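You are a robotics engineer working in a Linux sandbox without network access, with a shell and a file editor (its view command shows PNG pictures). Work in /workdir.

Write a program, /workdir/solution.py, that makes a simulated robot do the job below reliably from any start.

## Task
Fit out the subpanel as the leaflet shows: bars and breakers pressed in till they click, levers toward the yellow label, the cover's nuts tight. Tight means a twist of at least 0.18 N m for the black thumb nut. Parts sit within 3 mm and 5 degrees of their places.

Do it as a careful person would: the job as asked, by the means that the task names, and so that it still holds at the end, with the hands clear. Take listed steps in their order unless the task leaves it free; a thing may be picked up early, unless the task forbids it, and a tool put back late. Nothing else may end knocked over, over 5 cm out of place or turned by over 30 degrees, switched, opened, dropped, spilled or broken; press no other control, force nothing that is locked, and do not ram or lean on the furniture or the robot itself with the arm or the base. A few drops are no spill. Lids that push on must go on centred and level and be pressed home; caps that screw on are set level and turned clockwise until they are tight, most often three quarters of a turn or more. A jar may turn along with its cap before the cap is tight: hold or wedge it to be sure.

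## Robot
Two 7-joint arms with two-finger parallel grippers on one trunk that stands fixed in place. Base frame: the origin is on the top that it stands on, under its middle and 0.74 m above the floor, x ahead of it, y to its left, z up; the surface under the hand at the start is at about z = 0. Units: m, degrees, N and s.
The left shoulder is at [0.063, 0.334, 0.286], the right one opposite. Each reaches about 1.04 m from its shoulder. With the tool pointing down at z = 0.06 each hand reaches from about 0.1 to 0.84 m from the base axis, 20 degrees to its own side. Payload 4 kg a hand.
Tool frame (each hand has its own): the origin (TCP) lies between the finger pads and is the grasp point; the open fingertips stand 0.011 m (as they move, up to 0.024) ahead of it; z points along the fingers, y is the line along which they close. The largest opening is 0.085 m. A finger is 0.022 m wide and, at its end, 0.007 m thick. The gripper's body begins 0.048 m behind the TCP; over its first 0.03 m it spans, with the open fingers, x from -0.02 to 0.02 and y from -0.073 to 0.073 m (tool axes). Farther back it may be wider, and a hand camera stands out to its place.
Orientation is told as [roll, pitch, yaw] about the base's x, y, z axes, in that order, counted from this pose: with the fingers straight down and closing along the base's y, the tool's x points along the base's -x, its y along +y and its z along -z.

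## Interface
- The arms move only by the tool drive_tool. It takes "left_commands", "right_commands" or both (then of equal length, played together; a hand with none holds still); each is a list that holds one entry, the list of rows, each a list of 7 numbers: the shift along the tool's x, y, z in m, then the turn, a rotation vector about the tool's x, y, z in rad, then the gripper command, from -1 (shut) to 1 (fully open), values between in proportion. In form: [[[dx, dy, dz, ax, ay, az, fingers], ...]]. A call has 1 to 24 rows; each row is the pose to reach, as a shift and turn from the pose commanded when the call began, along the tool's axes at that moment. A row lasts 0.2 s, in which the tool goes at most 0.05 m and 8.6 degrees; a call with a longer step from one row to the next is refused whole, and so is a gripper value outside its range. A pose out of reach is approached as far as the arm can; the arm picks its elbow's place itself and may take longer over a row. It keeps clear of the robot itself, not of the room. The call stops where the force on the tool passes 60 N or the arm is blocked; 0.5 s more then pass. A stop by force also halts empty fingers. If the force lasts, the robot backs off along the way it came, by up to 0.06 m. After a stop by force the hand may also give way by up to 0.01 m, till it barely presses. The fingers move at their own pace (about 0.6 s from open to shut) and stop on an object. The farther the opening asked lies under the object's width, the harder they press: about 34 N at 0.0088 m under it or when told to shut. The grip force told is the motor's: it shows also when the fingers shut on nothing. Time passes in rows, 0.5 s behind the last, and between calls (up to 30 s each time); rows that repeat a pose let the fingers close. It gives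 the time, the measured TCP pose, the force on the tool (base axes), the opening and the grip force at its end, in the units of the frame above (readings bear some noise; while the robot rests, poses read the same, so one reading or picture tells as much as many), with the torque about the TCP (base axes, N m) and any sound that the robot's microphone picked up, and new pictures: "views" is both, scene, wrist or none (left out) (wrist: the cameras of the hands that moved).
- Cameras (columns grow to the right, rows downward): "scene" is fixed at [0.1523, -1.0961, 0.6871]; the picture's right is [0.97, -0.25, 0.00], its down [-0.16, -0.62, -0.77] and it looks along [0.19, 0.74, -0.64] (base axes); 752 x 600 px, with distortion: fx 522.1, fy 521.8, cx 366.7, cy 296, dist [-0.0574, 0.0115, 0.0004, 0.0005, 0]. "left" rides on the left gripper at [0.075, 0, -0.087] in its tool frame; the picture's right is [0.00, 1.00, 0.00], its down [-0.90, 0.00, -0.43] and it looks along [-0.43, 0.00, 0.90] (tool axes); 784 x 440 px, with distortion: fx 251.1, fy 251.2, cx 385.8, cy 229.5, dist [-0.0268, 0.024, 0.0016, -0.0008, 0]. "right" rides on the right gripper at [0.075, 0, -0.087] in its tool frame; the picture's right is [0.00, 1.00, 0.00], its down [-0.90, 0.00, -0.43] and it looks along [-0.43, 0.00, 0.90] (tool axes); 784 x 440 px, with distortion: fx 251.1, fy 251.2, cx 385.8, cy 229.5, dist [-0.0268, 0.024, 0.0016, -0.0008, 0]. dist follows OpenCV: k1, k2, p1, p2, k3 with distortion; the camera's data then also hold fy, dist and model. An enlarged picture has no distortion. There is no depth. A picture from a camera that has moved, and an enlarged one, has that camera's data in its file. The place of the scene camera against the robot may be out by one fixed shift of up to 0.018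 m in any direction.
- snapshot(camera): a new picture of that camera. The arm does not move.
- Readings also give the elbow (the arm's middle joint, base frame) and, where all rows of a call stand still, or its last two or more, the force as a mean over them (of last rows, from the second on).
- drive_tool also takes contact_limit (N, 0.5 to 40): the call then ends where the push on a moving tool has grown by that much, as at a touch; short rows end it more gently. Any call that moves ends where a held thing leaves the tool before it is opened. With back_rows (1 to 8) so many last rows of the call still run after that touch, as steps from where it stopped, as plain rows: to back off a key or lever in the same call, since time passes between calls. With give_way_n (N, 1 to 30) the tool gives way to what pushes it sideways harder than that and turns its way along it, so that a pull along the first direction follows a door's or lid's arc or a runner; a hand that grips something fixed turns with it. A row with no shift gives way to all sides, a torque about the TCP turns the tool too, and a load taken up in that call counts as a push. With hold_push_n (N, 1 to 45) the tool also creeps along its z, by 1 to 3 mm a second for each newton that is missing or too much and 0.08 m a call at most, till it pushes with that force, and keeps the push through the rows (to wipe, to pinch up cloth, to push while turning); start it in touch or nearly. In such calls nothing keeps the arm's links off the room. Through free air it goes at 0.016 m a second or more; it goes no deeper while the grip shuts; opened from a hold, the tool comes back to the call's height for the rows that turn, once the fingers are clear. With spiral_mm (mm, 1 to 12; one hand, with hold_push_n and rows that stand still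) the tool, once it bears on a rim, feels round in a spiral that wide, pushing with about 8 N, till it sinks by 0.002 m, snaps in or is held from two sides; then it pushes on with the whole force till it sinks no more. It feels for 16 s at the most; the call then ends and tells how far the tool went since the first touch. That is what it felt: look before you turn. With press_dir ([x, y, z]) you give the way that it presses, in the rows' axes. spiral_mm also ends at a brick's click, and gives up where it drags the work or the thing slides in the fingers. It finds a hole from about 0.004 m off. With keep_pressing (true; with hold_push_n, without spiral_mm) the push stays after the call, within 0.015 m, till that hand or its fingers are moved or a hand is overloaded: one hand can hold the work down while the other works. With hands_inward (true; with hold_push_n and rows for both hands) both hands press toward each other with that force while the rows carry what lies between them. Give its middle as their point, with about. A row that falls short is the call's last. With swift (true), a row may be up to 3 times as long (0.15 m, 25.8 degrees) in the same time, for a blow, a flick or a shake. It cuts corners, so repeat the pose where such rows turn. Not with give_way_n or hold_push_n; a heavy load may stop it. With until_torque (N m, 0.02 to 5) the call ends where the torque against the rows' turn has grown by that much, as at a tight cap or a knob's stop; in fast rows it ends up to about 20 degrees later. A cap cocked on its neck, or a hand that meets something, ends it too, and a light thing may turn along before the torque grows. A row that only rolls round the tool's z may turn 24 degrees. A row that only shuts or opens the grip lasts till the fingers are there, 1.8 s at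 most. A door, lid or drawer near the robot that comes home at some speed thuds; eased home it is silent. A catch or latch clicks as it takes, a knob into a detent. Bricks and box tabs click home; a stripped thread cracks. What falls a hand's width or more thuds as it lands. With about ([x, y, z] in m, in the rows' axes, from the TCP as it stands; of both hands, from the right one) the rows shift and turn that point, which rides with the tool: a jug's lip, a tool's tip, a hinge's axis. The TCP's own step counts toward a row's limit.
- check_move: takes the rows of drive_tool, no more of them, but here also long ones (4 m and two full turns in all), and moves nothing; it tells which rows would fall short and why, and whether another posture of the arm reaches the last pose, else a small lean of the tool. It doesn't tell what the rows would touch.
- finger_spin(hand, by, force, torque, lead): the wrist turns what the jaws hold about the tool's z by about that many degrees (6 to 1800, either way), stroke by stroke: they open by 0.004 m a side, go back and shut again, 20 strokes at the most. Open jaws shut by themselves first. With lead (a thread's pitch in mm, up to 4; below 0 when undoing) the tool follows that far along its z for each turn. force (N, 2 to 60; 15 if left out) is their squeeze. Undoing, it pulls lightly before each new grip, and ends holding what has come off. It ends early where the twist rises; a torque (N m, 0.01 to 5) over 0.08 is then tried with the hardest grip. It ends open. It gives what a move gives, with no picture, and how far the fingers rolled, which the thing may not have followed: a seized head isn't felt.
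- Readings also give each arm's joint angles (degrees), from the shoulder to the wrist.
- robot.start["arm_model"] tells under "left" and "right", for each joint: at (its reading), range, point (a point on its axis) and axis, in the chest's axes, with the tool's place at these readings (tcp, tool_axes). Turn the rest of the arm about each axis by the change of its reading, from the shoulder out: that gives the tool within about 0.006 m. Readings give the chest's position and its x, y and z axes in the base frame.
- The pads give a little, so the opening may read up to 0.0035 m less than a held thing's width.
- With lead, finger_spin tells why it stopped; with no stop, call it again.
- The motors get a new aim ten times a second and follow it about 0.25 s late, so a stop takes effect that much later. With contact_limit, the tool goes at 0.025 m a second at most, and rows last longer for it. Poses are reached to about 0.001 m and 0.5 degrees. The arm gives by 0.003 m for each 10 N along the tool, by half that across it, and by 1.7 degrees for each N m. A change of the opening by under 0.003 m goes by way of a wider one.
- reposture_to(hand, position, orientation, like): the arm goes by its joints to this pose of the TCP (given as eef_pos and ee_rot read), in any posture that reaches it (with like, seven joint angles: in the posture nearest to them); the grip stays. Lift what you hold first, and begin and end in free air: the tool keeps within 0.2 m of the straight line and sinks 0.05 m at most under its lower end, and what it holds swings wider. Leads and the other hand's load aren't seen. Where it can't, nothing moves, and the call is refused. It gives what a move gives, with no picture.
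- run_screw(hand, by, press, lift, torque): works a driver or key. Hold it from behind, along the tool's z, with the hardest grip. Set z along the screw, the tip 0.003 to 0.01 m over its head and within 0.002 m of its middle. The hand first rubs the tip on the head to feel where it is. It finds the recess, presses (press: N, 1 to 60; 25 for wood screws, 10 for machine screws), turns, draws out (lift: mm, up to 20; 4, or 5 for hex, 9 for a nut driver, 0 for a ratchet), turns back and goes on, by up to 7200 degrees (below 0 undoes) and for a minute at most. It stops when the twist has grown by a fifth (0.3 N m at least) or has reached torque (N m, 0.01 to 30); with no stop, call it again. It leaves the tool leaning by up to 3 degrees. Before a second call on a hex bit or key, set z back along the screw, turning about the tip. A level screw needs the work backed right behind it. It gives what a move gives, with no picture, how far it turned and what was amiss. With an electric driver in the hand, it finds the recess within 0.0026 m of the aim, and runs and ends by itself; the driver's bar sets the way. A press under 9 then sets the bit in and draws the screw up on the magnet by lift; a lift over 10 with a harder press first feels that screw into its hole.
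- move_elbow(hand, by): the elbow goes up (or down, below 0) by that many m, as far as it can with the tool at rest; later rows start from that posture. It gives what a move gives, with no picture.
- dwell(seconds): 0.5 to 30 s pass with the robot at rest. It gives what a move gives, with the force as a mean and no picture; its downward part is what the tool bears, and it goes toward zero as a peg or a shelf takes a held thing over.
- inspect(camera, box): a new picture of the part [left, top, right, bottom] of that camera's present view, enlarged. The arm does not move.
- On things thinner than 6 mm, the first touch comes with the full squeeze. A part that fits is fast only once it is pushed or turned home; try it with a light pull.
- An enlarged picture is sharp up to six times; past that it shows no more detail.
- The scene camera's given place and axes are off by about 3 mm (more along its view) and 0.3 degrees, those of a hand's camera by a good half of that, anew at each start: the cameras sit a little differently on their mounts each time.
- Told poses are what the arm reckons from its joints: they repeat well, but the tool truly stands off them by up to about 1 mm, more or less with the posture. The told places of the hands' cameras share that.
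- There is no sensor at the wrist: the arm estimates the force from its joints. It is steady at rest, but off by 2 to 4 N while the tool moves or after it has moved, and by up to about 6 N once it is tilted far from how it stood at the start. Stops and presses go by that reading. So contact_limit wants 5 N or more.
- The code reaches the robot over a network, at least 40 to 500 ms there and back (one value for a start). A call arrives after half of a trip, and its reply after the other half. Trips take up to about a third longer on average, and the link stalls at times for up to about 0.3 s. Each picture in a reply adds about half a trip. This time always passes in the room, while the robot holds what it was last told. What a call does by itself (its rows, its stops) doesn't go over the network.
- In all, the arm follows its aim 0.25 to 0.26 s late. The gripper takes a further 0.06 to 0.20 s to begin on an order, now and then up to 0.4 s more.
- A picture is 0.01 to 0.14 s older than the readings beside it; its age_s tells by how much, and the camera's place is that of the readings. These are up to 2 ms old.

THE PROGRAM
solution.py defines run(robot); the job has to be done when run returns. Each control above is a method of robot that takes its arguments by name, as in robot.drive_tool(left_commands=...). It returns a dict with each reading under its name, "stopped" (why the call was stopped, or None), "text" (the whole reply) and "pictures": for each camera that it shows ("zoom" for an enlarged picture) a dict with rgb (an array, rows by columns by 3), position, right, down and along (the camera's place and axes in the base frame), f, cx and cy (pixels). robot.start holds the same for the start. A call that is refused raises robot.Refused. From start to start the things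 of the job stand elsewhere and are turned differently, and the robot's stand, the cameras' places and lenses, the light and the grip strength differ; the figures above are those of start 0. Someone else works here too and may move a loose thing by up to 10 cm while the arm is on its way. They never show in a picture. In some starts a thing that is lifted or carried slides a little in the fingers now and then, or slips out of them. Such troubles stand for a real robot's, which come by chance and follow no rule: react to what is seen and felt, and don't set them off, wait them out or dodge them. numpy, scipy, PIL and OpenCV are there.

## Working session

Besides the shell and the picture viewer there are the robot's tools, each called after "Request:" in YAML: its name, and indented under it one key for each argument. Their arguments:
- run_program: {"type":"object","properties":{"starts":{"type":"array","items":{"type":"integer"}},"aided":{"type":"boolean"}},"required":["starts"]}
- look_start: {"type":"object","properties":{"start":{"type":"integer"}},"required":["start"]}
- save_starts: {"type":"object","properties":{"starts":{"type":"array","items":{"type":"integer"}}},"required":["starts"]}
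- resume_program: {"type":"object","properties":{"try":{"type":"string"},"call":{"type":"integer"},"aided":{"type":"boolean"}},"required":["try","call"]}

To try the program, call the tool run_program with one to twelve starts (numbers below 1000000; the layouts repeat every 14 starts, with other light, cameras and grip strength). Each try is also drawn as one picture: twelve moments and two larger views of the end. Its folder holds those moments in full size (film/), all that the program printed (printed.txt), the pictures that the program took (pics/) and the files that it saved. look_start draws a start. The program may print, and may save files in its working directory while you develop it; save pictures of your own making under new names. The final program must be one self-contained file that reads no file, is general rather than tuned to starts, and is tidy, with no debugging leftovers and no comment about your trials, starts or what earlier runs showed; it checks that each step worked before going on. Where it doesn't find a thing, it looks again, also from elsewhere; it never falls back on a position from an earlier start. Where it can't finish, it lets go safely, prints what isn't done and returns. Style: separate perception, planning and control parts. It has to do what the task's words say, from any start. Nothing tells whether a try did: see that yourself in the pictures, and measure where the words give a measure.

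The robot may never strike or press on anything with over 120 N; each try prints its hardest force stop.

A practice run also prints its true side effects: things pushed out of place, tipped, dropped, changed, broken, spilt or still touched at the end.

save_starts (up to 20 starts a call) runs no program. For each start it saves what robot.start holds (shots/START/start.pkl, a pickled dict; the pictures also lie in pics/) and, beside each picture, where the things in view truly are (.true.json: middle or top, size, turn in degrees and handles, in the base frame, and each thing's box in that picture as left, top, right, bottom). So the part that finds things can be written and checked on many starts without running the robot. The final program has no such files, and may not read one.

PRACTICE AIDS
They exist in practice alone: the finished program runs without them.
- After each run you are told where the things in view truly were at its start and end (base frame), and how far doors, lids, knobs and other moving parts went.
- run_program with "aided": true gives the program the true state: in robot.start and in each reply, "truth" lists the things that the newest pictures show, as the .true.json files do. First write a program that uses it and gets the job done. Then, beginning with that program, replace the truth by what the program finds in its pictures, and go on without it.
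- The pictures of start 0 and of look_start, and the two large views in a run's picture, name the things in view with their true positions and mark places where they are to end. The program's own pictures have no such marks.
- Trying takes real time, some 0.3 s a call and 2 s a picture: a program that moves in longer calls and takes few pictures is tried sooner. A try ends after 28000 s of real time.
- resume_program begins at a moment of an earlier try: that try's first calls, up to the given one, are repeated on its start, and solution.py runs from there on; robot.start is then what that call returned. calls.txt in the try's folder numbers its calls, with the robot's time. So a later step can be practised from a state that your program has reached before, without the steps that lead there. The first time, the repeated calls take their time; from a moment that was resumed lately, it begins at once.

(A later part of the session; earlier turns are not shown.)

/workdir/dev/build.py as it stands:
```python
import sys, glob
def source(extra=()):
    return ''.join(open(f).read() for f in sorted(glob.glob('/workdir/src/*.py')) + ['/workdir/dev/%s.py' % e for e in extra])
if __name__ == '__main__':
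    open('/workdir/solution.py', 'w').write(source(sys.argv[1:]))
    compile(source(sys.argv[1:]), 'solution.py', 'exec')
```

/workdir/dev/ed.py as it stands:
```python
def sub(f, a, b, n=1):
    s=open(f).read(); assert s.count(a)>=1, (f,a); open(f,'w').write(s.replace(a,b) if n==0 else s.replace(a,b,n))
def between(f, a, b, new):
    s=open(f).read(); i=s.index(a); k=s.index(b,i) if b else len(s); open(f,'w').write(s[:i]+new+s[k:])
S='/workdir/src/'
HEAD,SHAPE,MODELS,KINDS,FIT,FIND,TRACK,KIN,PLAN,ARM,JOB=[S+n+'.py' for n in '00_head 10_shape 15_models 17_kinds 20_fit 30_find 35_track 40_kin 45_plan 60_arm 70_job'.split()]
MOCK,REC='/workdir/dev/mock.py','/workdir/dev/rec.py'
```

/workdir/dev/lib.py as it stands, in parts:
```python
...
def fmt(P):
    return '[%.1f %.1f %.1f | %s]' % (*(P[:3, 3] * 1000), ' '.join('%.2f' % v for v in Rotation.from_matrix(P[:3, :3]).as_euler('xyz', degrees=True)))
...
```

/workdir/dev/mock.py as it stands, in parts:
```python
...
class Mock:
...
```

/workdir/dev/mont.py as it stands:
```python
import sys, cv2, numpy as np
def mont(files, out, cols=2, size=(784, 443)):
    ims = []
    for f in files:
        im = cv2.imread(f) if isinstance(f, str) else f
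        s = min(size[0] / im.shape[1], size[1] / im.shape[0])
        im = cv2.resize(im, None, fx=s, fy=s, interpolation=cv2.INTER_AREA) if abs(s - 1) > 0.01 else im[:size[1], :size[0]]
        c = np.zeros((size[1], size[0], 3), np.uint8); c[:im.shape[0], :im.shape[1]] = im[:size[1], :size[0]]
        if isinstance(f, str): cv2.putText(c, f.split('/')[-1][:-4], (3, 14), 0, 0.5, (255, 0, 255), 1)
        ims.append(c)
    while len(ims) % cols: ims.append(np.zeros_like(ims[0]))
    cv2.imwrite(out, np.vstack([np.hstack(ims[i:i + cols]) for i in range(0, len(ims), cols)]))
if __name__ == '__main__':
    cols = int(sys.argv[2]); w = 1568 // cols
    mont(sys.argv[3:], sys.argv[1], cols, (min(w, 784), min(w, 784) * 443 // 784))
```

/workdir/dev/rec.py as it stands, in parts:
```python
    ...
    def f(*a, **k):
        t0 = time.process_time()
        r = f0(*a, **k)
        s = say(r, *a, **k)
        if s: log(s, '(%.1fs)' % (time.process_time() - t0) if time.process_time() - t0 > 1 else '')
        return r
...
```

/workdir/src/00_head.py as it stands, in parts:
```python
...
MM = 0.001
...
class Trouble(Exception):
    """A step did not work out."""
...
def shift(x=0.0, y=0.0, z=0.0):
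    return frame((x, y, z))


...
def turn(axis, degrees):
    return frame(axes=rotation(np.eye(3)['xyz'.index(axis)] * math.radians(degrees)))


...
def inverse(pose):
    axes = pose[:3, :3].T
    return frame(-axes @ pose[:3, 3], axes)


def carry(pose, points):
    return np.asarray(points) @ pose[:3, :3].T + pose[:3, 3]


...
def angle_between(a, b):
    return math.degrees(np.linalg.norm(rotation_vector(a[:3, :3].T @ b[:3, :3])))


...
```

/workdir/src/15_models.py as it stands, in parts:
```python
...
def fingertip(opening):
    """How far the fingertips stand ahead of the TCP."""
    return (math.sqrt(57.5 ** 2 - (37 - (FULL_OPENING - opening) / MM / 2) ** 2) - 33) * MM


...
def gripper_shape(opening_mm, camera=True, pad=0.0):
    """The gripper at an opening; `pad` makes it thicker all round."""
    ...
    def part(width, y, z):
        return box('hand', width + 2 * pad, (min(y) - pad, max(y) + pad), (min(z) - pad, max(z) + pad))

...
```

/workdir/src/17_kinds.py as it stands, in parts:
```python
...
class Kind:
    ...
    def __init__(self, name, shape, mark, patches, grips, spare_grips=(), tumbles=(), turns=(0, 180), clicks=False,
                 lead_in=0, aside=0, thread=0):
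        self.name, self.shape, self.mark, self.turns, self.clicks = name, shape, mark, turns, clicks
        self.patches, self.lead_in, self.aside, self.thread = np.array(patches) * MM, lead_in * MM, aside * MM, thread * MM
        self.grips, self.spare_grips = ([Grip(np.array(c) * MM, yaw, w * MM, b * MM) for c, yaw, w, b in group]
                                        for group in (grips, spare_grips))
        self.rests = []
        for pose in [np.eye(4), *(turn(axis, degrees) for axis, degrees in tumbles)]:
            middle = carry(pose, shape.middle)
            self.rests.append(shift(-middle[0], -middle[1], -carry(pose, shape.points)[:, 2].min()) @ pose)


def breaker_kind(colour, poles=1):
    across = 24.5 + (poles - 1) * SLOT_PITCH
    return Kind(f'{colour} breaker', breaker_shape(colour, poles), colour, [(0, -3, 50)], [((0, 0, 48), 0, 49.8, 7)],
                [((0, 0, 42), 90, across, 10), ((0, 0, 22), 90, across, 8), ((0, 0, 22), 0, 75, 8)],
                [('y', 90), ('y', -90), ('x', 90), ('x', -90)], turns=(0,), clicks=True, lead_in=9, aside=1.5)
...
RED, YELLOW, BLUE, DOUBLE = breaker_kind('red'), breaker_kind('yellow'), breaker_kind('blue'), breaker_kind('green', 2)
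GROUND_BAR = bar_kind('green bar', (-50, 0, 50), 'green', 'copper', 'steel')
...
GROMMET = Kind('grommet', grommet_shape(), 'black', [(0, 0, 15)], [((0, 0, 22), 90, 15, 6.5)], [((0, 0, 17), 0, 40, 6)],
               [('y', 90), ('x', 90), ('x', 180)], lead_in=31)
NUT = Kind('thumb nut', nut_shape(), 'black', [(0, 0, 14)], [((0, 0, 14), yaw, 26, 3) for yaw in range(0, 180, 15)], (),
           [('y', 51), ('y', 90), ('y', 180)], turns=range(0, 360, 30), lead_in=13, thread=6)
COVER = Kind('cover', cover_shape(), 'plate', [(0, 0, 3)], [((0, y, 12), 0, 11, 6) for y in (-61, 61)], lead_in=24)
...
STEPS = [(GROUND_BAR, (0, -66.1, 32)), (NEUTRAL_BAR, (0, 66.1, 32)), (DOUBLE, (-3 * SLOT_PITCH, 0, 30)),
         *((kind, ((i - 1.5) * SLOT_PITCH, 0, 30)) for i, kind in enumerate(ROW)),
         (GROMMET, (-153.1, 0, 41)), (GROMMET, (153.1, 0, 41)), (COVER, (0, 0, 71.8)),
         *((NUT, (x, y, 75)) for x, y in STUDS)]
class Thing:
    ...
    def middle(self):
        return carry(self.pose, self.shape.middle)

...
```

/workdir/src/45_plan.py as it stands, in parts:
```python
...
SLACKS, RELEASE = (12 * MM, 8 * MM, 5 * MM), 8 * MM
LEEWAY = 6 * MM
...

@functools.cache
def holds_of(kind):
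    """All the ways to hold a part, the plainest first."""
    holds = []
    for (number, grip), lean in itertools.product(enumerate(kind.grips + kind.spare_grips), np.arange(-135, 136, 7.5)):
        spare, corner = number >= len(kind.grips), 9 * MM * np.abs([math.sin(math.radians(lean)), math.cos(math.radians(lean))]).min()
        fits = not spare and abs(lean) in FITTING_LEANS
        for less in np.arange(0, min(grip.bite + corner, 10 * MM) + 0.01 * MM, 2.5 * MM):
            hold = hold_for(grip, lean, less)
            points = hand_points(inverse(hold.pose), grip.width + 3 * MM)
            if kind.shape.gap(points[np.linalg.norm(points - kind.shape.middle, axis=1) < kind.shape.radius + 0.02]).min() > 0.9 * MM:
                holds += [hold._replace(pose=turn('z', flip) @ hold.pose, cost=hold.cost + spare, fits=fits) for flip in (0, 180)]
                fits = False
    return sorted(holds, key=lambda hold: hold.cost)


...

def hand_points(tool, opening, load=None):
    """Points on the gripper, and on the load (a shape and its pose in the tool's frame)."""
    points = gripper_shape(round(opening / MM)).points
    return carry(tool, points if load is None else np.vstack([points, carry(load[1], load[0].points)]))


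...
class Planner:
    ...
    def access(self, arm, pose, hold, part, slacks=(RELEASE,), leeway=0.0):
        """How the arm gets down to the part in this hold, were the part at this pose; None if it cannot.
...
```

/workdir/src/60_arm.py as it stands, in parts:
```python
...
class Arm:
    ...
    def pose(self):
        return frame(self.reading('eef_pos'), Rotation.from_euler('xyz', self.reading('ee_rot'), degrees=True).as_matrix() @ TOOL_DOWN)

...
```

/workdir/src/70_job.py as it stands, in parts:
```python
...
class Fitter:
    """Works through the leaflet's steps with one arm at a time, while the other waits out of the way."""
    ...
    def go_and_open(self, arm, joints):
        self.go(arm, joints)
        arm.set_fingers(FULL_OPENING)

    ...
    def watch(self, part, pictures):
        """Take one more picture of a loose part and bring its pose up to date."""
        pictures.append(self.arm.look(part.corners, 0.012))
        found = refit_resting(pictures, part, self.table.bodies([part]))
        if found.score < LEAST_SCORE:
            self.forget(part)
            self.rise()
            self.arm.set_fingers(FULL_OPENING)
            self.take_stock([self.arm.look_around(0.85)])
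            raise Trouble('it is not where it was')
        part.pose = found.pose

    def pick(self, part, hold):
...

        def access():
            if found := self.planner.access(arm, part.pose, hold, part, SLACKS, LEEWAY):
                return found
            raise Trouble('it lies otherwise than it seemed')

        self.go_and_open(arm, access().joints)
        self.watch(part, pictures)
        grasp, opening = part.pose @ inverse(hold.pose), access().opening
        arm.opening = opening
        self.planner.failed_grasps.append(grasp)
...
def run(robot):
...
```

```bash
cd /workdir; grep -h -A6 "== grommet" runs/017_start3/printed.txt | cut -c1-200; sed -n 12,42p dev/mock.py | cut -c1-260; cat dev/lib.py | cut -c1-220; ls runs
```

```text
 621 c338 == grommet ('left', '[43.8 602.5 1.4 | 0.0 0.0 68.5]', 'seat', 'hold 0 cost 12') 
 630 c342    resting p64 [41.5 602.9 2.0 | 0.0 0.0 68.3] d [-0.5 2.3 0.6 | 0.0 0.0 -0.3] 0.74 
 637 c345    resting p65 [40.5 603.6 5.0 | -0.0 0.0 67.6] d [0.3 1.1 3.0 | -0.0 0.0 -0.6] 0.82 
 647 c351    picked w 15.1 (15.0) off [0.3 0.0 0.5 | 0.0 0.0 0.0] 
 654 c355    held p66 [0.1 0.0 0.0 | 0.0 0.1 -0.1] 0.75 
 654 c355    housing p66 [0.2 0.4 -0.7 | -0.0 0.0 -0.0] 0.77 
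 660 c360    held p67 [0.0 -0.1 0.0 | 0.1 0.1 -0.0] 0.75 
--
 686 c375 == grommet ('right', '[126.7 213.3 0.2 | -0.0 -0.0 172.4]', 'relay [194.0 144.0 0.0 | 0.0 0.0 180.0]', 'hold 4 cost 4') 
 702 c381    resting p70 [126.0 213.6 -0.6 | -0.0 -0.0 172.6] d [0.7 -0.2 -0.9 | -0.0 -0.0 0.2] 0.97 
 708 c384    resting p71 [126.0 213.6 -1.0 | -0.0 -0.0 172.6] d [0.1 0.0 -0.3 | -0.0 0.0 0.0] 0.98 
 719 c390    picked w 40.0 (40.0) off [0.2 0.0 -0.1 | 0.0 0.0 0.0] 
 721 c393    held p72 [-0.1 -0.0 0.3 | -0.1 -0.7 0.1] 0.92 
 731 c397      drive_tool 6 stopped: stopped in row 9 (right hand): the force on the tool changed by as muc | heard: None | F [0.7, -1.0, 1.2] z 32.4 w 40.0 
 735 c399 == grommet ('right', '[194.0 144.0 0.0 | 0.0 0.0 180.0]', 'seat', 'hold 0 cost 14') 
 741 c402    resting p73 [195.1 145.0 -0.2 | 0.0 0.0 180.0] d [-1.1 -1.0 -0.2 | 0.0 0.0 -0.0] 0.78 
 748 c405    resting p74 [195.1 146.8 4.6 | 0.0 -0.0 179.8] d [-0.0 -1.8 4.8 | 0.0 -0.0 -0.1] 0.83 
 756 c409    picked w 15.1 (15.0) off [0.0 0.0 0.2 | 0.0 0.0 0.0] 
 762 c412    held p75 [-0.2 -0.2 4.0 | 0.1 -1.9 -0.1] 0.89 
 762 c412    housing p75 [-0.4 -0.6 0.7 | 0.0 -0.0 -0.1] 0.82 
 768 c417    held p76 [0.1 -0.3 -0.1 | -0.0 0.0 0.0] 0.81 
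        if i == 5: self.parts.append(Thing(GROMMET.shape, standing(0.093, 0.249, 0, 30), GROMMET))
        if i == 10 and sum(p.kind is NUT for p in self.parts) < 2: self.parts.append(Thing(NUT.shape, standing(0.155, 0.088, 0, 0), NUT))
        x, y, yaw = LEAF[i]; p = leaflet_pose(0, 0, yaw); m = carry(p, LEAFLET.middle)
        self.leaflet = Thing(LEAFLET, leaflet_pose(x - m[0], y - m[1], yaw)); self.span = SPAN.get(i, (-0.46, 0.78))
        self.label = Thing(Shape([box('yellow', 100, (-97.4, -97.1), (33, 61))]), self.housing.pose)
        cover = [p for p in self.parts if p.kind is COVER][0]
        self.tray = Thing(Shape([box('board', 330, 250, (-4, -0.2))]), cover.pose.copy())
        self.chain = {s: Chain(self.start, s) for s in ('left', 'right')}
        self.q = {s: np.radians(self.start[s + '_joint angles']) for s in self.chain}
        self.tool = {s: self.chain[s].forward(self.q[s])[0] for s in self.chain}
        self.w = {s: FULL_OPENING for s in self.chain}; self.held = {s: None for s in self.chain}
        self.err = {s: self.rng.normal(size=6) * spreads(1.8, 1.8, 2.5, .2, .2, .2) for s in self.chain}
        self.seated = []; self.done = {}
    def note(self, s):
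        if s not in self.issues: self.issues.append(s); print('   !! t=%.0f' % self.t, s)
    def reply(self, stopped=None, **extra):
        r = dict(stopped=stopped, time_s=self.t, text='', **extra); self.n += 1
        if self.heard: r['heard'] = self.heard; self.heard = None
        for s, T in self.tool.items():
            r.update({s + '_eef_pos': T[:3, 3].round(4).tolist(), s + '_ee_rot': Rotation.from_matrix(T[:3, :3] @ TOOL_DOWN).as_euler('xyz', degrees=True).round(1).tolist(),
                      s + '_gripper_width': self.w[s], s + '_joint angles': np.degrees(self.q[s]).tolist(), s + '_force': [0, 0, 0], s + '_ft_torque': [0, 0, 0], s + '_finger_force': 0})
        return r
    def things(self): return [self.housing, self.leaflet, self.tray, Thing(MAST_FOOT, np.eye(4)), *self.parts]
    def seat_of(self, part):
        for k, o in STEPS:
            d = inverse(self.housing.pose @ frame(np.array(o) * MM)) @ part.pose
            if k is part.kind and np.linalg.norm(d[:2, 3]) < 1.2 * MM and tilt_of(d) < 3 and min(yaw_gap(yaw_of(d), t) for t in k.turns) < (16 if k is NUT else 1.5): return d
    def touch(self, s):
        pts = hand_points(self.tool[s], self.w[s]); h = self.held[s]
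        def hit(pts, skip, depth):
            if pts[:, 2].min() < -depth: return 'table'
import sys, pickle, glob, json, time
sys.path.insert(0, '/workdir/dev')
from build import source
from mont import mont
exec(compile(source(), 'solution', 'exec'))
def loadp(f, fix=None):
    d = pickle.load(open(f, 'rb'))
    d['rgb'] = cv2.imdecode(d['jpg'], 1)[..., ::-1].copy()
    p = Picture(d, d['fix'] if fix is None else fix, d['tool'], d['width'])
    p.tool = d['tool']; p.side = d['side']; p.width = d['width']; p.name = f
    return p
def rundir(key): return sorted(glob.glob('/workdir/runs/*%s' % key))[-1] if not key[0].isdigit() else sorted(glob.glob('/workdir/runs/%s*' % key))[-1]
def P(key, n, fix=None): return loadp('%s/p%03d.pkl' % (rundir(key), n), fix)
def draw(pic, bodies=(), gamma=1.0, hand=False):
    im = (255 * (pic.rgb[..., ::-1] / 255.) ** gamma).astype(np.uint8).copy()
    for i, (shape, pose) in enumerate(bodies):
        o = Outline(pic, shape, pose, [b for j, b in enumerate(bodies) if j != i])
        for p in o.pixels: cv2.circle(im, tuple(np.round(p * 8).astype(int)), 8, (0, 255, 0), -1, cv2.LINE_AA, 3)
    if hand:
        u, v = np.meshgrid(np.arange(0, 784, 2), np.arange(0, im.shape[0], 2))
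        m = np.isfinite(cast(pic.hand, pic.eye, pic.rays(np.stack([u, v], -1).reshape(-1, 2)))[0]).reshape(u.shape).astype(np.uint8)
        for c in cv2.findContours(m, cv2.RETR_LIST, cv2.CHAIN_APPROX_NONE)[0]: cv2.polylines(im, [c * 2], True, (255, 0, 255))
    cv2.putText(im, pic.name.split('/')[-1][:-4], (3, 14), 0, 0.5, (255, 0, 255), 1)
    return im
def fmt(P):
    return '[%.1f %.1f %.1f | %s]' % (*(P[:3, 3] * 1000), ' '.join('%.2f' % v for v in Rotation.from_matrix(P[:3, :3]).as_euler('xyz', degrees=True)))
def truth(i):
    seen = {}
    for c in ['scene', 'left', 'right']:
        for t in json.load(open(f'/workdir/shots/{i % 14}/pics/000_{c}.true.json'))['things']:
            if 'size' in t: seen[(t['name'], tuple(t['centre']))] = t
    return list(seen.values())
def start(i): return pickle.load(open(f'/workdir/shots/{i % 14}/start.pkl', 'rb'))
def down(x, y, z, yaw): return standing(x, y, z, yaw) @ frame(axes=TOOL_DOWN)
def survey_pics(i, n=6): return [P(('014' if i < 7 else '015') + '_start%d' % (28 + i), k) for k in range(1, n + 1)]
NAMES = {'green double breaker': DOUBLE, 'red breaker': RED, 'yellow breaker': YELLOW, 'blue breaker': BLUE, 'white neutral bar': NEUTRAL_BAR,
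         'green ground bar': GROUND_BAR, 'cable grommet': GROMMET, 'black thumb nut': NUT, 'subpanel cover': COVER}
EXTRA = {10: [('black thumb nut', (0.155, 0.088, 0.011), 174)]}
def true_things(i):
    parts, housing = [], None
    for t in truth(i):
        x, y, z = t['centre']
        if t['name'] == 'subpanel housing': housing = Thing(HOUSING, standing(x, y, 0, t['yaw']))
        if t['name'] in NAMES:
            k = NAMES[t['name']]
            pose = standing(x, y, 0.004 if z - t['size'][2] / 2 > 0.0025 else 0, t['yaw'])
            if t.get('tilt', 0) > 30: pose = standing(x, y, 0.004 if t['tilt'] < 60 else 0, t['yaw'] - 90 if t['tilt'] > 60 else 19) @ k.rests[1 if t['tilt'] < 60 else 2]
            th = Thing(k.shape, pose, k); th.tilt = t.get('tilt', 0)
            if not any(distance(th.pose, o.pose) < 0.002 and o.kind is k for o in parts): parts.append(th)
    return housing, parts
002_start3
003_start3
004_start3
005_start3
006_start14
006_start16
006_start21
007_start3
008_start3
009_start3
010_start3
011_start3
012_start3
013_start3
014_start28
014_start29
014_start30
014_start31
014_start32
014_start33
014_start34
015_start35
015_start36
015_start37
015_start38
015_start39
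015_start40
015_start41
016_start3
017_start3
018_start3
019_start3
020_start4
021_start4
mocka
mockb
```

```bash
cd /workdir/dev; python3 - <<E
from ed import *
sub(PLAN,"grip.width + 3 * MM)","grip.width + 4 * MM)")
E
python3 - <<E
from lib import *
for k in (RED, DOUBLE, GROUND_BAR, GROMMET, NUT, COVER):
    h = holds_of(k); print(k.name, len(h), sorted({(x.lean, round(x.cost,1)) for x in h if x.fits}))
E
for l in 6 12; do (N=1 OMP_NUM_THREADS=1 python3 -W ignore mock.py 0 $l > /tmp/m$l.txt 2>&1 &) ; done; sleep 50; cat /tmp/m6.txt /tmp/m12.txt | cut -c1-220
```

```text
red breaker 964 [(np.float64(0.0), np.float64(0.0)), (np.float64(7.5), np.float64(4.0)), (np.float64(15.0), np.float64(5.5)), (np.float64(22.5), np.float64(9.5))]
green breaker 956 [(np.float64(0.0), np.float64(0.0)), (np.float64(7.5), np.float64(4.0)), (np.float64(15.0), np.float64(5.5)), (np.float64(22.5), np.float64(9.5))]
green bar 624 [(np.float64(0.0), np.float64(0.0)), (np.float64(7.5), np.float64(1.5)), (np.float64(15.0), np.float64(5.5)), (np.float64(22.5), np.float64(7.0))]
grommet 632 [(np.float64(0.0), np.float64(0.0)), (np.float64(7.5), np.float64(1.5)), (np.float64(15.0), np.float64(3.0)), (np.float64(22.5), np.float64(4.5))]
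thumb nut 2832 [(np.float64(0.0), np.float64(0.0)), (np.float64(7.5), np.float64(1.5)), (np.float64(15.0), np.float64(3.0)), (np.float64(22.5), np.float64(4.5))]
cover 160 [(np.float64(0.0), np.float64(0.0)), (np.float64(7.5), np.float64(1.5)), (np.float64(15.0), np.float64(5.5)), (np.float64(22.5), np.float64(7.0))]
layout 6
    44 green bar ('left', 'relay [248.0 156.0 0.0 | 0.00 0.00 -90.00]', 'hold 12 cost 70') 1.8s
    69 green bar ('left', 'relay [167.0 102.0 0.0 | 0.00 0.00 30.00]', 'hold 12 cost 45') 1.4s
green bar: the fingers did not close on it as they should
    98 green bar ('left', 'relay [248.0 156.0 0.0 | 0.00 0.00 -90.00]', 'hold 11 cost 44') 1.4s
   139 green bar ('left', 'seat', 'hold 0 cost 7') 0.1s
The subpanel is fitted out.
== layout 6 done 1 sim 180 calls 93 pics 20 real 21 []
layout 12
    43 green bar ('right', 'relay [185.0 108.0 0.0 | 0.00 0.00 120.00]', 'hold 12 cost 61') 2.0s
    60 green bar ('right', 'relay [194.0 117.0 0.0 | 0.00 0.00 120.00]', 'hold 12 cost 37') 1.6s
green bar: the fingers did not close on it as they should
    93 green bar ('right', 'relay [194.0 117.0 0.0 | 0.00 0.00 120.00]', 'hold 12 cost 56') 1.8s
green bar: the fingers did not close on it as they should
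   136 green bar ('left', 'relay [194.0 117.0 0.0 | 0.00 0.00 -60.00]', 'hold 12 cost 65') 2.0s
   153 green bar ('left', 'relay [194.0 117.0 0.0 | 0.00 0.00 -90.00]', 'hold 12 cost 55') 1.8s
green bar: the fingers did not close on it as they should
   185 green bar ('right', 'relay [149.0 90.0 0.0 | 0.00 0.00 -150.00]', 'hold 12 cost 62') 1.7s
   237 green bar ('right', 'seat', 'hold 0 cost 9') 0.1s
The subpanel is fitted out.
== layout 12 done 1 sim 285 calls 141 pics 29 real 29 []
```

```bash
cd /workdir/dev; cat > /tmp/dbg.py <<'E'
import sys; sys.path.insert(0,'/workdir/dev')
import mock
from mock import *
import lib
del STEPS[1:]
m = Mock(12, 12, 0); 
p0 = Fitter.pick
def pick(self, part, hold):
    tp = [p for p in m.parts if p.kind is part.kind][0]
    print('pick', self.arm.side, fmt(part.pose), 'true', fmt(tp.pose), 'hold w', hold.width, 'lean', hold.lean, 'tool in part', fmt(inverse(hold.pose)))
    try: p0(self, part, hold)
    finally: print('   after', fmt(part.pose), self.arm.width)
Fitter.pick = pick
f0 = Mock.fingers
def fingers(self, s, w):
    a = self.w[s]; f0(self, s, w)
    if w == 0 and a != self.w[s]: print('   closed', a, self.w[s], self.held[s] and self.held[s][0].kind.name)
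Mock.fingers = fingers
run(m)
E
OMP_NUM_THREADS=1 python3 -W ignore /tmp/dbg.py | cut -c1-240
```

```text
pick right [142.8 454.6 1.5 | -0.00 -0.00 143.65] true [144.0 452.0 0.0 | 0.00 0.00 144.00] hold w 0.008400000000000001 lean 37.5 tool in part [-16.4 0.0 40.4 | 180.00 -37.50 -0.00]
   closed 0.0204 0.01375 green bar
   after [143.7 452.2 -0.6 | -0.00 0.00 143.99] 0.0204
green bar: the fingers did not close on it as they should
pick right [142.0 453.0 1.2 | -0.01 -0.00 143.65] true [143.9 451.9 -0.0 | 0.00 0.00 144.00] hold w 0.008400000000000001 lean 37.5 tool in part [-16.4 0.0 40.4 | 180.00 37.50 180.00]
   closed 0.0204 0.01375 green bar
   after [143.6 452.1 -0.5 | -0.01 0.01 143.99] 0.0204
green bar: the fingers did not close on it as they should
pick left [141.9 452.9 1.2 | -0.01 -0.00 143.64] true [143.9 451.8 -0.0 | 0.00 0.00 144.00] hold w 0.008400000000000001 lean 37.5 tool in part [16.4 0.0 40.4 | 180.00 37.50 0.00]
   closed 0.0204 0.01375 green bar
   after [144.6 452.2 -0.5 | -0.02 0.02 143.82] 0.0204
green bar: the fingers did not close on it as they should
pick right [144.7 452.0 0.2 | -0.01 0.01 143.77] true [144.4 452.5 0.0 | 0.00 0.00 144.00] hold w 0.014 lean 30.0 tool in part [-42.7 0.0 31.1 | 180.00 -30.00 -0.00]
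   closed 0.026000000000000002 0.01375 green bar
   after [144.1 452.7 -0.2 | -0.01 0.00 143.94] 0.01375
pick right [149.0 90.0 0.0 | 0.00 0.00 -150.00] true [149.3 90.1 -0.0 | 0.20 -0.05 -150.00] hold w 0.008400000000000001 lean 0.0 tool in part [0.0 0.0 41.0 | 180.00 0.00 -0.00]
   closed 0.0204 0.008 green bar
   after [149.3 90.1 -0.5 | 0.01 0.05 -150.02] 0.008
The subpanel is fitted out.
```

```bash
cd /workdir/dev; python3 - <<E
from ed import *
sub(PLAN,'''def hand_points(tool, opening, load=None):
    """Points on the gripper, and on the load (a shape and its pose in the tool's frame)."""
    points = gripper_shape(round(opening / MM)).points
''','''@functools.cache
def gripper_points(opening_mm):
    """Points along the gripper's edges, and the corners of its fingertips."""
    sides = [side * (opening_mm / 2 + thickness) * MM for side in (-1, 1) for thickness in (0, 7)]
    return np.vstack([gripper_shape(opening_mm).points, *itertools.product((-11 * MM, 11 * MM), sides, [fingertip(opening_mm * MM)])])


def hand_points(tool, opening, load=None):
    """Points on the gripper, and on the load (a shape and its pose in the tool's frame)."""
    points = gripper_points(round(opening / MM))
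''')
E
python3 - <<E
from lib import *
for k in (RED, DOUBLE, GROUND_BAR, GROMMET, NUT, COVER):
    h = holds_of(k); print(k.name, len(h), sorted({(float(x.lean), round(float(x.cost),1)) for x in h if x.fits}))
E
(OMP_NUM_THREADS=1 python3 -W ignore mock.py 0 0 1 2 3 4 5 6 > /tmp/ma.txt 2>&1 &) ; OMP_NUM_THREADS=1 timeout 570 python3 -W ignore mock.py 0 7 8 9 10 11 12 13 > /tmp/mb.txt 2>&1;  grep -hv "'seat'\|fitted out" /tmp/ma.txt /tmp/mb.txt | cut -c1-200
```

```text
red breaker 964 [(0.0, 0.0), (7.5, 4.0), (15.0, 5.5), (22.5, 9.5)]
green breaker 956 [(0.0, 0.0), (7.5, 4.0), (15.0, 5.5), (22.5, 9.5)]
green bar 600 [(0.0, 0.0), (7.5, 4.0), (15.0, 5.5), (22.5, 9.5)]
grommet 632 [(0.0, 0.0), (7.5, 1.5), (15.0, 3.0), (22.5, 4.5)]
thumb nut 2832 [(0.0, 0.0), (7.5, 1.5), (15.0, 3.0), (22.5, 4.5)]
cover 160 [(0.0, 0.0), (7.5, 1.5), (15.0, 5.5), (22.5, 7.0)]
layout 0
== layout 0 done 14 sim 801 calls 402 pics 81 real 45 []
layout 1
== layout 1 done 14 sim 885 calls 424 pics 84 real 54 []
layout 2
   142 green breaker ('left', 'relay [428.0 12.0 0.0 | 0.00 0.00 180.00]', 'hold 7 cost 30') 2.2s
   505 grommet ('left', 'relay [113.0 84.0 0.0 | 0.00 0.00 -150.00]', 'hold 0 cost 52') 1.8s
   791 thumb nut ('left', 'relay [291.1 -10.9 5.4 | 0.00 51.00 -150.00]', 'hold 16 cost 52') 15.6s
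   827 thumb nut ('left', 'relay [284.0 -15.0 0.0 | 0.00 0.00 -120.00]', 'hold 0 cost 20') 8.9s
== layout 2 done 14 sim 991 calls 506 pics 96 real 88 []
layout 3
   304 red breaker ('left', 'relay [275.0 459.0 0.0 | 0.00 0.00 0.00]', 'hold 4 cost 26') 1.4s
   380 blue breaker ('left', 'relay [275.0 459.0 0.0 | 0.00 0.00 30.00]', 'hold 4 cost 30') 1.0s
   547 grommet ('left', 'relay [158.0 99.0 0.0 | 0.00 0.00 -120.00]', 'hold 4 cost 30') 2.2s
   785 thumb nut ('left', 'relay [392.0 -18.0 0.0 | 0.00 0.00 0.00]', 'hold 4 cost 31') 12.0s
== layout 3 done 14 sim 948 calls 486 pics 93 real 73 []
layout 4
    98 white bar ('right', 'relay [356.0 -405.0 0.0 | 0.00 0.00 0.00]', 'hold 4 cost 72') 3.0s
   122 white bar ('right', 'relay [356.0 -405.0 0.0 | 0.00 0.00 0.00]', 'hold 4 cost 30') 2.6s
   457 yellow breaker ('left', 'relay [131.0 -54.0 0.0 | 0.00 0.00 120.00]', 'hold 1 cost 18') 2.1s
   594 grommet ('right', 'relay [131.0 -54.0 0.0 | 0.00 0.00 120.00]', 'hold 2 cost 46') 1.5s
== layout 4 done 14 sim 1106 calls 511 pics 93 real 70 []
layout 5
   354 blue breaker ('left', 'relay [194.0 120.0 0.0 | 0.00 0.00 90.00]', 'hold 4 cost 38') 1.3s
   485 grommet ('left', 'relay [338.0 453.0 0.0 | 0.00 0.00 180.00]', 'hold 6 cost 32') 2.1s
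   567 grommet ('left', 'relay [194.0 111.0 0.0 | 0.00 0.00 90.00]', 'hold 6 cost 34') 2.1s
== layout 5 done 14 sim 933 calls 467 pics 90 real 63 []
layout 6
    44 green bar ('left', 'relay [158.0 102.0 0.0 | 0.00 0.00 0.00]', 'hold 15 cost 75') 2.8s
    69 green bar ('left', 'relay [158.0 102.0 0.0 | 0.00 0.00 30.00]', 'hold 15 cost 50') 2.3s
== layout 6 done 14 sim 868 calls 438 pics 87 real 57 []
layout 7
   145 green breaker ('left', 'relay [311.0 309.0 0.0 | 0.00 0.00 -60.00]', 'hold 4 cost 30') 1.4s
   535 grommet ('left', 'relay [311.0 309.0 0.0 | 0.00 0.00 180.00]', 'hold 8 cost 40') 2.2s
   660 thumb nut ('left', 'relay [356.0 318.0 0.0 | 0.00 0.00 0.00]', 'hold 4 cost 28') 8.2s
   813 thumb nut ('left', 'relay [311.0 309.0 0.0 | 0.00 0.00 0.00]', 'hold 2 cost 24') 7.4s
thumb nut: it lies otherwise than it seemed
   817 thumb nut ('left', 'relay [311.0 309.0 0.0 | 0.00 0.00 -150.00]', 'hold 2 cost 31') 7.1s
   !! t=871 no ik in drive
   !! t=881 reposture: hand on cover
   !! t=881 reposture: part on cover
   !! t=881 reposture: part on red breaker
== layout 7 done 14 sim 992 calls 494 pics 94 real 80 ['no ik in drive', 'reposture: hand on cover', 'reposture: part on cover', 'reposture: part on red breaker']
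layout 8
   321 red breaker ('left', 'relay [311.0 330.0 0.0 | 0.00 0.00 60.00]', 'hold 7 cost 32') 2.8s
   484 grommet ('left', 'relay [347.0 303.0 0.0 | 0.00 0.00 90.00]', 'hold 0 cost 48') 6.6s
   811 thumb nut ('left', 'relay [383.0 330.0 0.0 | 0.00 0.00 30.00]', 'hold 4 cost 31') 6.5s
== layout 8 done 14 sim 976 calls 479 pics 93 real 73 []
layout 9
   148 green breaker ('left', 'relay [356.0 408.0 0.0 | 0.00 0.00 -60.00]', 'hold 4 cost 25') 1.4s
   551 grommet ('left', 'relay [212.0 120.0 0.0 | 0.00 0.00 60.00]', 'hold 2 cost 24') 1.9s
   784 thumb nut ('right', 'relay [212.0 129.0 0.0 | 0.00 0.00 -30.00]', 'hold 4 cost 45') 11.8s
== layout 9 done 14 sim 963 calls 483 pics 93 real 77 []
layout 10
== layout 10 done 14 sim 878 calls 424 pics 84 real 53 []
layout 11
   316 red breaker ('left', 'relay [365.0 354.0 0.0 | 0.00 0.00 30.00]', 'hold 6 cost 27') 1.8s
   483 grommet ('left', 'relay [176.0 -6.0 0.0 | 0.00 0.00 150.00]', 'hold 2 cost 54') 5.1s
   687 thumb nut ('left', 'relay [176.0 -6.0 0.0 | 0.00 0.00 0.00]', 'hold 6 cost 35') 22.6s
thumb nut: it lies otherwise than it seemed
   691 thumb nut ('left', 'relay [176.0 -6.0 0.0 | 0.00 0.00 0.00]', 'hold 6 cost 37') 24.0s
   843 thumb nut ('left', 'relay [410.0 345.0 0.0 | 0.00 0.00 0.00]', 'hold 2 cost 23') 3.9s
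== layout 11 done 14 sim 1005 calls 506 pics 97 real 118 []
layout 12
    43 green bar ('right', 'relay [185.0 108.0 0.0 | 0.00 0.00 120.00]', 'hold 15 cost 66') 2.7s
    60 green bar ('right', 'relay [194.0 117.0 0.0 | 0.00 0.00 120.00]', 'hold 15 cost 42') 1.8s
   487 grommet ('left', 'relay [347.0 423.0 0.0 | 0.00 0.00 120.00]', 'hold 4 cost 28') 2.0s
   778 thumb nut ('left', 'relay [365.0 -63.0 0.0 | 0.00 0.00 -60.00]', 'hold 4 cost 35') 11.6s
== layout 12 done 14 sim 947 calls 476 pics 93 real 73 []
layout 13
    44 green bar ('left', 'relay [284.0 213.0 0.0 | 0.00 0.00 -30.00]', 'hold 11 cost 64') 1.6s
    71 green bar ('left', 'relay [302.0 267.0 0.0 | 0.00 0.00 -30.00]', 'hold 11 cost 43') 1.4s
   445 blue breaker ('right', 'relay [284.0 213.0 0.0 | 0.00 0.00 0.00]', 'hold 4 cost 39') 3.4s
== layout 13 done 14 sim 965 calls 470 pics 90 real 61 []
```

```bash
cd /workdir/dev; cat > /tmp/dbg.py <<'E'
import sys; sys.path.insert(0,'/workdir/dev')
import mock
from mock import *
import lib, traceback
m = Mock(7, 7, 0); 
n0 = Mock.note
def note(self, s):
    if s not in self.issues:
        print([f.name for f in traceback.extract_stack()][3:], fmt(self.tool['left']), np.degrees(self.q['left']).round(0), np.degrees([self.chain['left'].low, self.chain['left'].high]).round(0))
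    n0(self, s)
Mock.note = note
p0 = Fitter.pick
def pick(self, part, hold):
    print('pick', m.t, self.arm.side, part.kind.name, fmt(part.pose), 'lean', hold.lean, 'tool', fmt(part.pose @ inverse(hold.pose)))
    p0(self, part, hold)
Fitter.pick = pick
run(m)
E
OMP_NUM_THREADS=1 python3 -W ignore /tmp/dbg.py | cut -c1-340 | tail -22
```

```text
pick 534.8425170393061 left grommet [159.4 339.6 1.7 | 0.00 0.00 112.09] lean 37.5 tool [169.5 343.7 38.0 | 180.00 37.50 22.09]
pick 576.2767352584185 left grommet [311.0 309.0 0.0 | 0.00 0.00 180.00] lean 0.0 tool [311.0 309.0 40.0 | 180.00 0.00 90.00]
pick 618.0470353779449 left cover [324.0 -268.6 1.7 | 0.03 0.04 173.03] lean 0.0 tool [331.4 -208.0 32.1 | 179.97 -0.04 -6.97]
pick 659.5071282289979 left thumb nut [139.5 442.9 1.3 | 0.00 0.00 -5.40] lean 22.5 tool [145.7 448.0 34.8 | -180.00 22.50 39.60]
pick 698.978514868743 left thumb nut [356.0 318.0 0.0 | 0.00 0.00 0.00] lean 0.0 tool [356.0 318.0 35.0 | 180.00 0.00 30.00]
pick 813.1591670482478 left thumb nut [243.8 450.5 2.2 | 0.00 -0.00 14.60] lean 7.5 tool [246.4 451.2 37.0 | -180.00 7.50 14.60]
thumb nut: it lies otherwise than it seemed
pick 817.3985059912224 left thumb nut [232.1 445.2 8.4 | 0.00 51.00 19.31] lean 7.5 tool [256.0 453.6 32.5 | -180.00 43.50 19.31]
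pick 859.3430902662021 left thumb nut [311.0 309.0 0.0 | 0.00 0.00 -150.00] lean 0.0 tool [311.0 309.0 35.0 | -180.00 0.00 -165.00]
['advance', 'fetch', 'pick', 'pick', 'move', 'follow', '<genexpr>', 'command', 'call', 'drive_tool', 'note'] [311.1 309.1 63.4 | -180.00 0.00 -175.79] [  4.  22.   0. 141.   0.  17. 171.] [[-169. -120. -169.   10. -169. -111. -169.]
 [ 169.  120.  169.  144.  169.  111.  169.]]
   !! t=871 no ik in drive
['advance', 'fetch', 'install', 'carry_over', 'go', 'reposture', 'command', 'call', 'reposture_to', 'note'] [321.5 226.7 86.4 | 179.99 -0.01 -178.11] [ 21.  20.   0. 134.   0.  25. 157.] [[-169. -120. -169.   10. -169. -111. -169.]
 [ 169.  120.  169.  144.  169.  111.  169.]]
   !! t=881 reposture: hand on cover
['advance', 'fetch', 'install', 'carry_over', 'go', 'reposture', 'command', 'call', 'reposture_to', 'note'] [315.3 182.9 99.6 | 179.99 -0.02 -179.28] [ 30.  19.   0. 131.  -0.  30. 150.] [[-169. -120. -169.   10. -169. -111. -169.]
 [ 169.  120.  169.  144.  169.  111.  169.]]
   !! t=881 reposture: part on cover
['advance', 'fetch', 'install', 'carry_over', 'go', 'reposture', 'command', 'call', 'reposture_to', 'note'] [300.9 139.4 114.1 | -180.00 -0.03 179.56] [ 38.  18.   0. 128.  -0.  34. 142.] [[-169. -120. -169.   10. -169. -111. -169.]
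 [ 169.  120.  169.  144.  169.  111.  169.]]
   !! t=881 reposture: part on red breaker
The subpanel is fitted out.
```

```bash
cd /workdir/dev; python3 - <<E
from ed import *
sub(KINDS,'''            self.rests.append(shift(-middle[0], -middle[1], -carry(pose, shape.points)[:, 2].min()) @ pose)
''','''            self.rests.append(shift(-middle[0], -middle[1], -carry(pose, shape.points)[:, 2].min()) @ pose)

    def nearest_alike(self, pose, earlier):
        """Of the poses in which the part looks the same as in this one, the nearest to an earlier pose."""
        alike = (pose @ turn('z', degrees) for degrees in (range(360) if self.thread else self.turns))
        return min(alike, key=lambda other: angle_between(other, earlier))
''')
sub(JOB,"        part.pose = found.pose\n","        part.pose = part.kind.nearest_alike(found.pose, part.pose)\n")
sub(JOB,'''        def access():
            if found := self.planner.access(arm, part.pose, hold, part, SLACKS, LEEWAY):
                return found
            raise Trouble('it lies otherwise than it seemed')

        self.go_and_open(arm, access().joints)
        self.watch(part, pictures)
        grasp, opening = part.pose @ inverse(hold.pose), access().opening
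''','''        def access(greatest_change):
            found = self.planner.access(arm, part.pose, hold, part, SLACKS, LEEWAY)
            if not found or np.abs(found.joints - arm.joints).max() > greatest_change:
                raise Trouble('it lies otherwise than it seemed')
            return found

        self.go_and_open(arm, access(np.inf).joints)
        self.watch(part, pictures)
        grasp, opening = part.pose @ inverse(hold.pose), access(0.6).opening
''')
E
(OMP_NUM_THREADS=1 python3 -W ignore mock.py 0.1 7 2 4 > /tmp/ma.txt 2>&1 &) ; OMP_NUM_THREADS=1 timeout 570 python3 -W ignore mock.py 0.1 11 6 0 > /tmp/mb.txt 2>&1;  grep -hv "'seat'\|fitted out" /tmp/ma.txt /tmp/mb.txt | cut -c1-170
```

```text
layout 7
   !! t=131 slid [-1.0 0.0 -1.2 | 0.00 0.41 0.00]
   !! t=131 dropped white bar from 0.134
      lies at [437.5 -73.8 0.0 | 0.00 0.00 -4.48]
white bar: it slipped out of the fingers
   168 green breaker ('left', 'relay [311.0 309.0 0.0 | 0.00 0.00 -60.00]', 'hold 4 cost 30') 1.8s
   !! t=236 dropped green breaker from 0.133
      lies at [316.1 266.6 37.5 | 90.00 0.00 -158.33]
green breaker: it slipped out of the fingers
   262 green breaker ('left', 'relay [365.0 318.0 0.0 | 0.00 0.00 180.00]', 'hold 8 cost 39') 1.6s
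   !! t=287 slid [-1.9 -0.0 -1.1 | 0.00 2.39 0.00]
   !! t=292 slid [-2.0 -0.0 0.4 | 0.00 0.68 0.00]
   !! t=417 dropped yellow breaker from 0.132
      lies at [447.8 554.5 37.5 | -90.00 0.00 -166.74]
yellow breaker: it slipped out of the fingers
   !! t=668 moved blue breaker to [360.0 505.6 4.0 | 0.00 0.00 -28.05]
blue breaker: it is not where it was
   769 yellow breaker ('left', 'relay [311.0 309.0 0.0 | 0.00 0.00 -90.00]', 'hold 8 cost 39') 1.5s
yellow breaker: it does not sit in the fingers as it should
   !! t=841 slid [-0.8 0.0 -2.7 | 0.00 1.91 0.00]
yellow breaker: it does not sit in the fingers as it should
yellow breaker: it does not sit in the fingers as it should
   !! t=921 slid [3.1 -0.0 0.1 | 0.00 -1.35 0.00]
yellow breaker: it does not sit in the fingers as it should
yellow breaker: it does not sit in the fingers as it should
   !! t=1016 moved yellow breaker to [333.4 337.9 0.0 | -0.03 -0.02 50.31]
yellow breaker: it is not where it was
   !! t=1069 moved grommet to [200.1 584.7 0.0 | 0.00 0.00 57.50]
grommet: it is not where it was
  1113 grommet ('left', 'relay [311.0 309.0 0.0 | 0.00 0.00 150.00]', 'hold 6 cost 40') 2.9s
   !! t=1138 dropped grommet from 0.130
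      lies at [184.5 378.3 0.0 | 0.00 0.00 -115.46]
grommet: it slipped out of the fingers
  1142 grommet ('left', 'relay [311.0 309.0 0.0 | 0.00 0.00 90.00]', 'hold 6 cost 34') 3.2s
   !! t=1145 moved grommet to [203.6 348.9 0.0 | 0.00 0.00 -79.22]
grommet: it is not where it was
  1260 thumb nut ('right', 'relay [356.0 318.0 0.0 | 0.00 0.00 0.00]', 'hold 4 cost 44') 8.5s
  1427 thumb nut ('left', 'relay [311.0 309.0 0.0 | 0.00 0.00 -30.00]', 'hold 2 cost 25') 8.9s
   !! t=1430 moved thumb nut to [186.5 484.6 9.4 | 0.00 51.00 19.00]
thumb nut: it is not where it was
  1432 thumb nut ('left', 'relay [104.0 75.0 0.0 | 0.00 0.00 180.00]', 'hold 2 cost 35') 10.3s
thumb nut: it lies otherwise than it seemed
  1435 thumb nut ('left', 'relay [131.0 -60.0 0.0 | 0.00 0.00 -150.00]', 'hold 4 cost 32') 16.8s
== layout 7 done 14 sim 1614 calls 797 pics 167 real 170 ['slid [-1.0 0.0 -1.2 | 0.00 0.41 0.00]', 'dropped white bar from 0.134', 'dropped green breaker from 0.133', 'sl
layout 2
   !! t=92 dropped green bar from 0.131
      lies at [259.7 429.3 7.0 | 90.00 0.00 120.66]
green bar: it slipped out of the fingers
    95 green bar None 0.1s
green bar: none is in sight and within reach
    97 green bar None 0.1s
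green bar: none is in sight and within reach
    99 green bar None 0.1s
green bar: none is in sight and within reach
   101 green bar None 0.1s
green bar: none is in sight and within reach
   103 green bar None 0.1s
green bar: none is in sight and within reach
   105 green bar None 0.1s
green bar: none is in sight and within reach
   107 green bar None 0.1s
green bar: none is in sight and within reach
   109 green bar None 0.1s
green bar: none is in sight and within reach
   110 green bar None 0.1s
green bar: none is in sight and within reach
Stopped, as the green bar could not be fitted. Not done: green bar, white bar, green breaker, red breaker, yellow breaker, blue breaker, red breaker, blue breaker, yellow
== layout 2 done 0 sim 120 calls 75 pics 20 real 40 ['dropped green bar from 0.131']
layout 4
layout 11
   !! t=94 dropped green bar from 0.130
      lies at [360.3 328.9 7.0 | -90.00 0.00 -61.32]
green bar: it slipped out of the fingers
    97 green bar None 0.1s
green bar: none is in sight and within reach
    99 green bar None 0.1s
green bar: none is in sight and within reach
   101 green bar None 0.1s
green bar: none is in sight and within reach
   103 green bar None 0.1s
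green bar: none is in sight and within reach
   105 green bar None 0.1s
green bar: none is in sight and within reach
   107 green bar None 0.1s
green bar: none is in sight and within reach
   109 green bar None 0.1s
green bar: none is in sight and within reach
   111 green bar None 0.1s
green bar: none is in sight and within reach
   113 green bar None 0.1s
green bar: none is in sight and within reach
Stopped, as the green bar could not be fitted. Not done: green bar, white bar, green breaker, red breaker, yellow breaker, blue breaker, red breaker, blue breaker, yellow
== layout 11 done 0 sim 118 calls 77 pics 20 real 44 ['dropped green bar from 0.130']
layout 6
    44 green bar ('left', 'relay [158.0 102.0 0.0 | 0.00 0.00 0.00]', 'hold 15 cost 75') 3.2s
    69 green bar ('left', 'relay [158.0 102.0 0.0 | 0.00 0.00 30.00]', 'hold 15 cost 50') 2.6s
   !! t=411 slid [0.4 -0.0 -2.0 | 0.00 1.53 0.00]
== layout 6 done 14 sim 868 calls 438 pics 87 real 70 ['slid [0.4 -0.0 -2.0 | 0.00 1.53 0.00]']
layout 0
   !! t=192 moved red breaker to [181.1 -79.9 0.0 | 0.00 0.00 86.50]
red breaker: it is not where it was
   !! t=256 dropped yellow breaker from 0.133
      lies at [451.4 -40.8 37.5 | 90.00 0.00 18.80]
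yellow breaker: it slipped out of the fingers
   !! t=451 dropped blue breaker from 0.135
      lies at [470.2 12.0 0.0 | 0.00 0.00 -25.38]
blue breaker: it slipped out of the fingers
   587 yellow breaker ('right', 'relay [500.0 -153.0 0.0 | 0.00 0.00 0.00]', 'hold 8 cost 35') 1.5s
   !! t=614 dropped yellow breaker from 0.174
      lies at [499.4 -98.9 37.5 | -90.00 0.00 90.92]
yellow breaker: it slipped out of the fingers
   721 yellow breaker None 0.0s
yellow breaker: none is in sight and within reach
   780 yellow breaker ('right', 'relay [500.0 -153.0 0.0 | 0.00 0.00 0.00]', 'hold 12 cost 44') 3.1s
   !! t=934 slid [2.3 0.0 1.7 | 0.00 6.13 0.00]
   !! t=946 part on housing (limit 8)
   !! t=947 part on housing (limit 16)
   !! t=948 dropped grommet from 0.040
      lies at [432.2 -499.8 0.0 | 0.00 0.00 73.92]
grommet: it has not stayed in its seat
   !! t=973 dropped grommet from 0.131
      lies at [425.3 -502.7 30.0 | 180.00 0.00 -87.46]
grommet: it slipped out of the fingers
   !! t=1009 dropped grommet from 0.044
      lies at [452.8 -492.7 0.0 | 0.00 0.00 137.53]
grommet: it has not stayed in its seat
   !! t=1231 slid [0.8 0.0 3.4 | 0.00 3.75 0.00]
   !! t=1244 part on cover (limit 8)
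   !! t=1245 part on cover (limit 16)
   !! t=1246 dropped thumb nut from 0.075
      lies at [470.3 -477.8 0.0 | 0.00 0.00 93.91]
thumb nut: it has not stayed in its seat
== layout 0 done 14 sim 1376 calls 692 pics 157 real 104 ['moved red breaker to [181.1 -79.9 0.0 | 0.00 0.00 86.50]', 'dropped yellow breaker from 0.133', 'dropped blue b
```

```bash
cd /workdir; python3 dev/build.py rec
```

```text
(no output)
```

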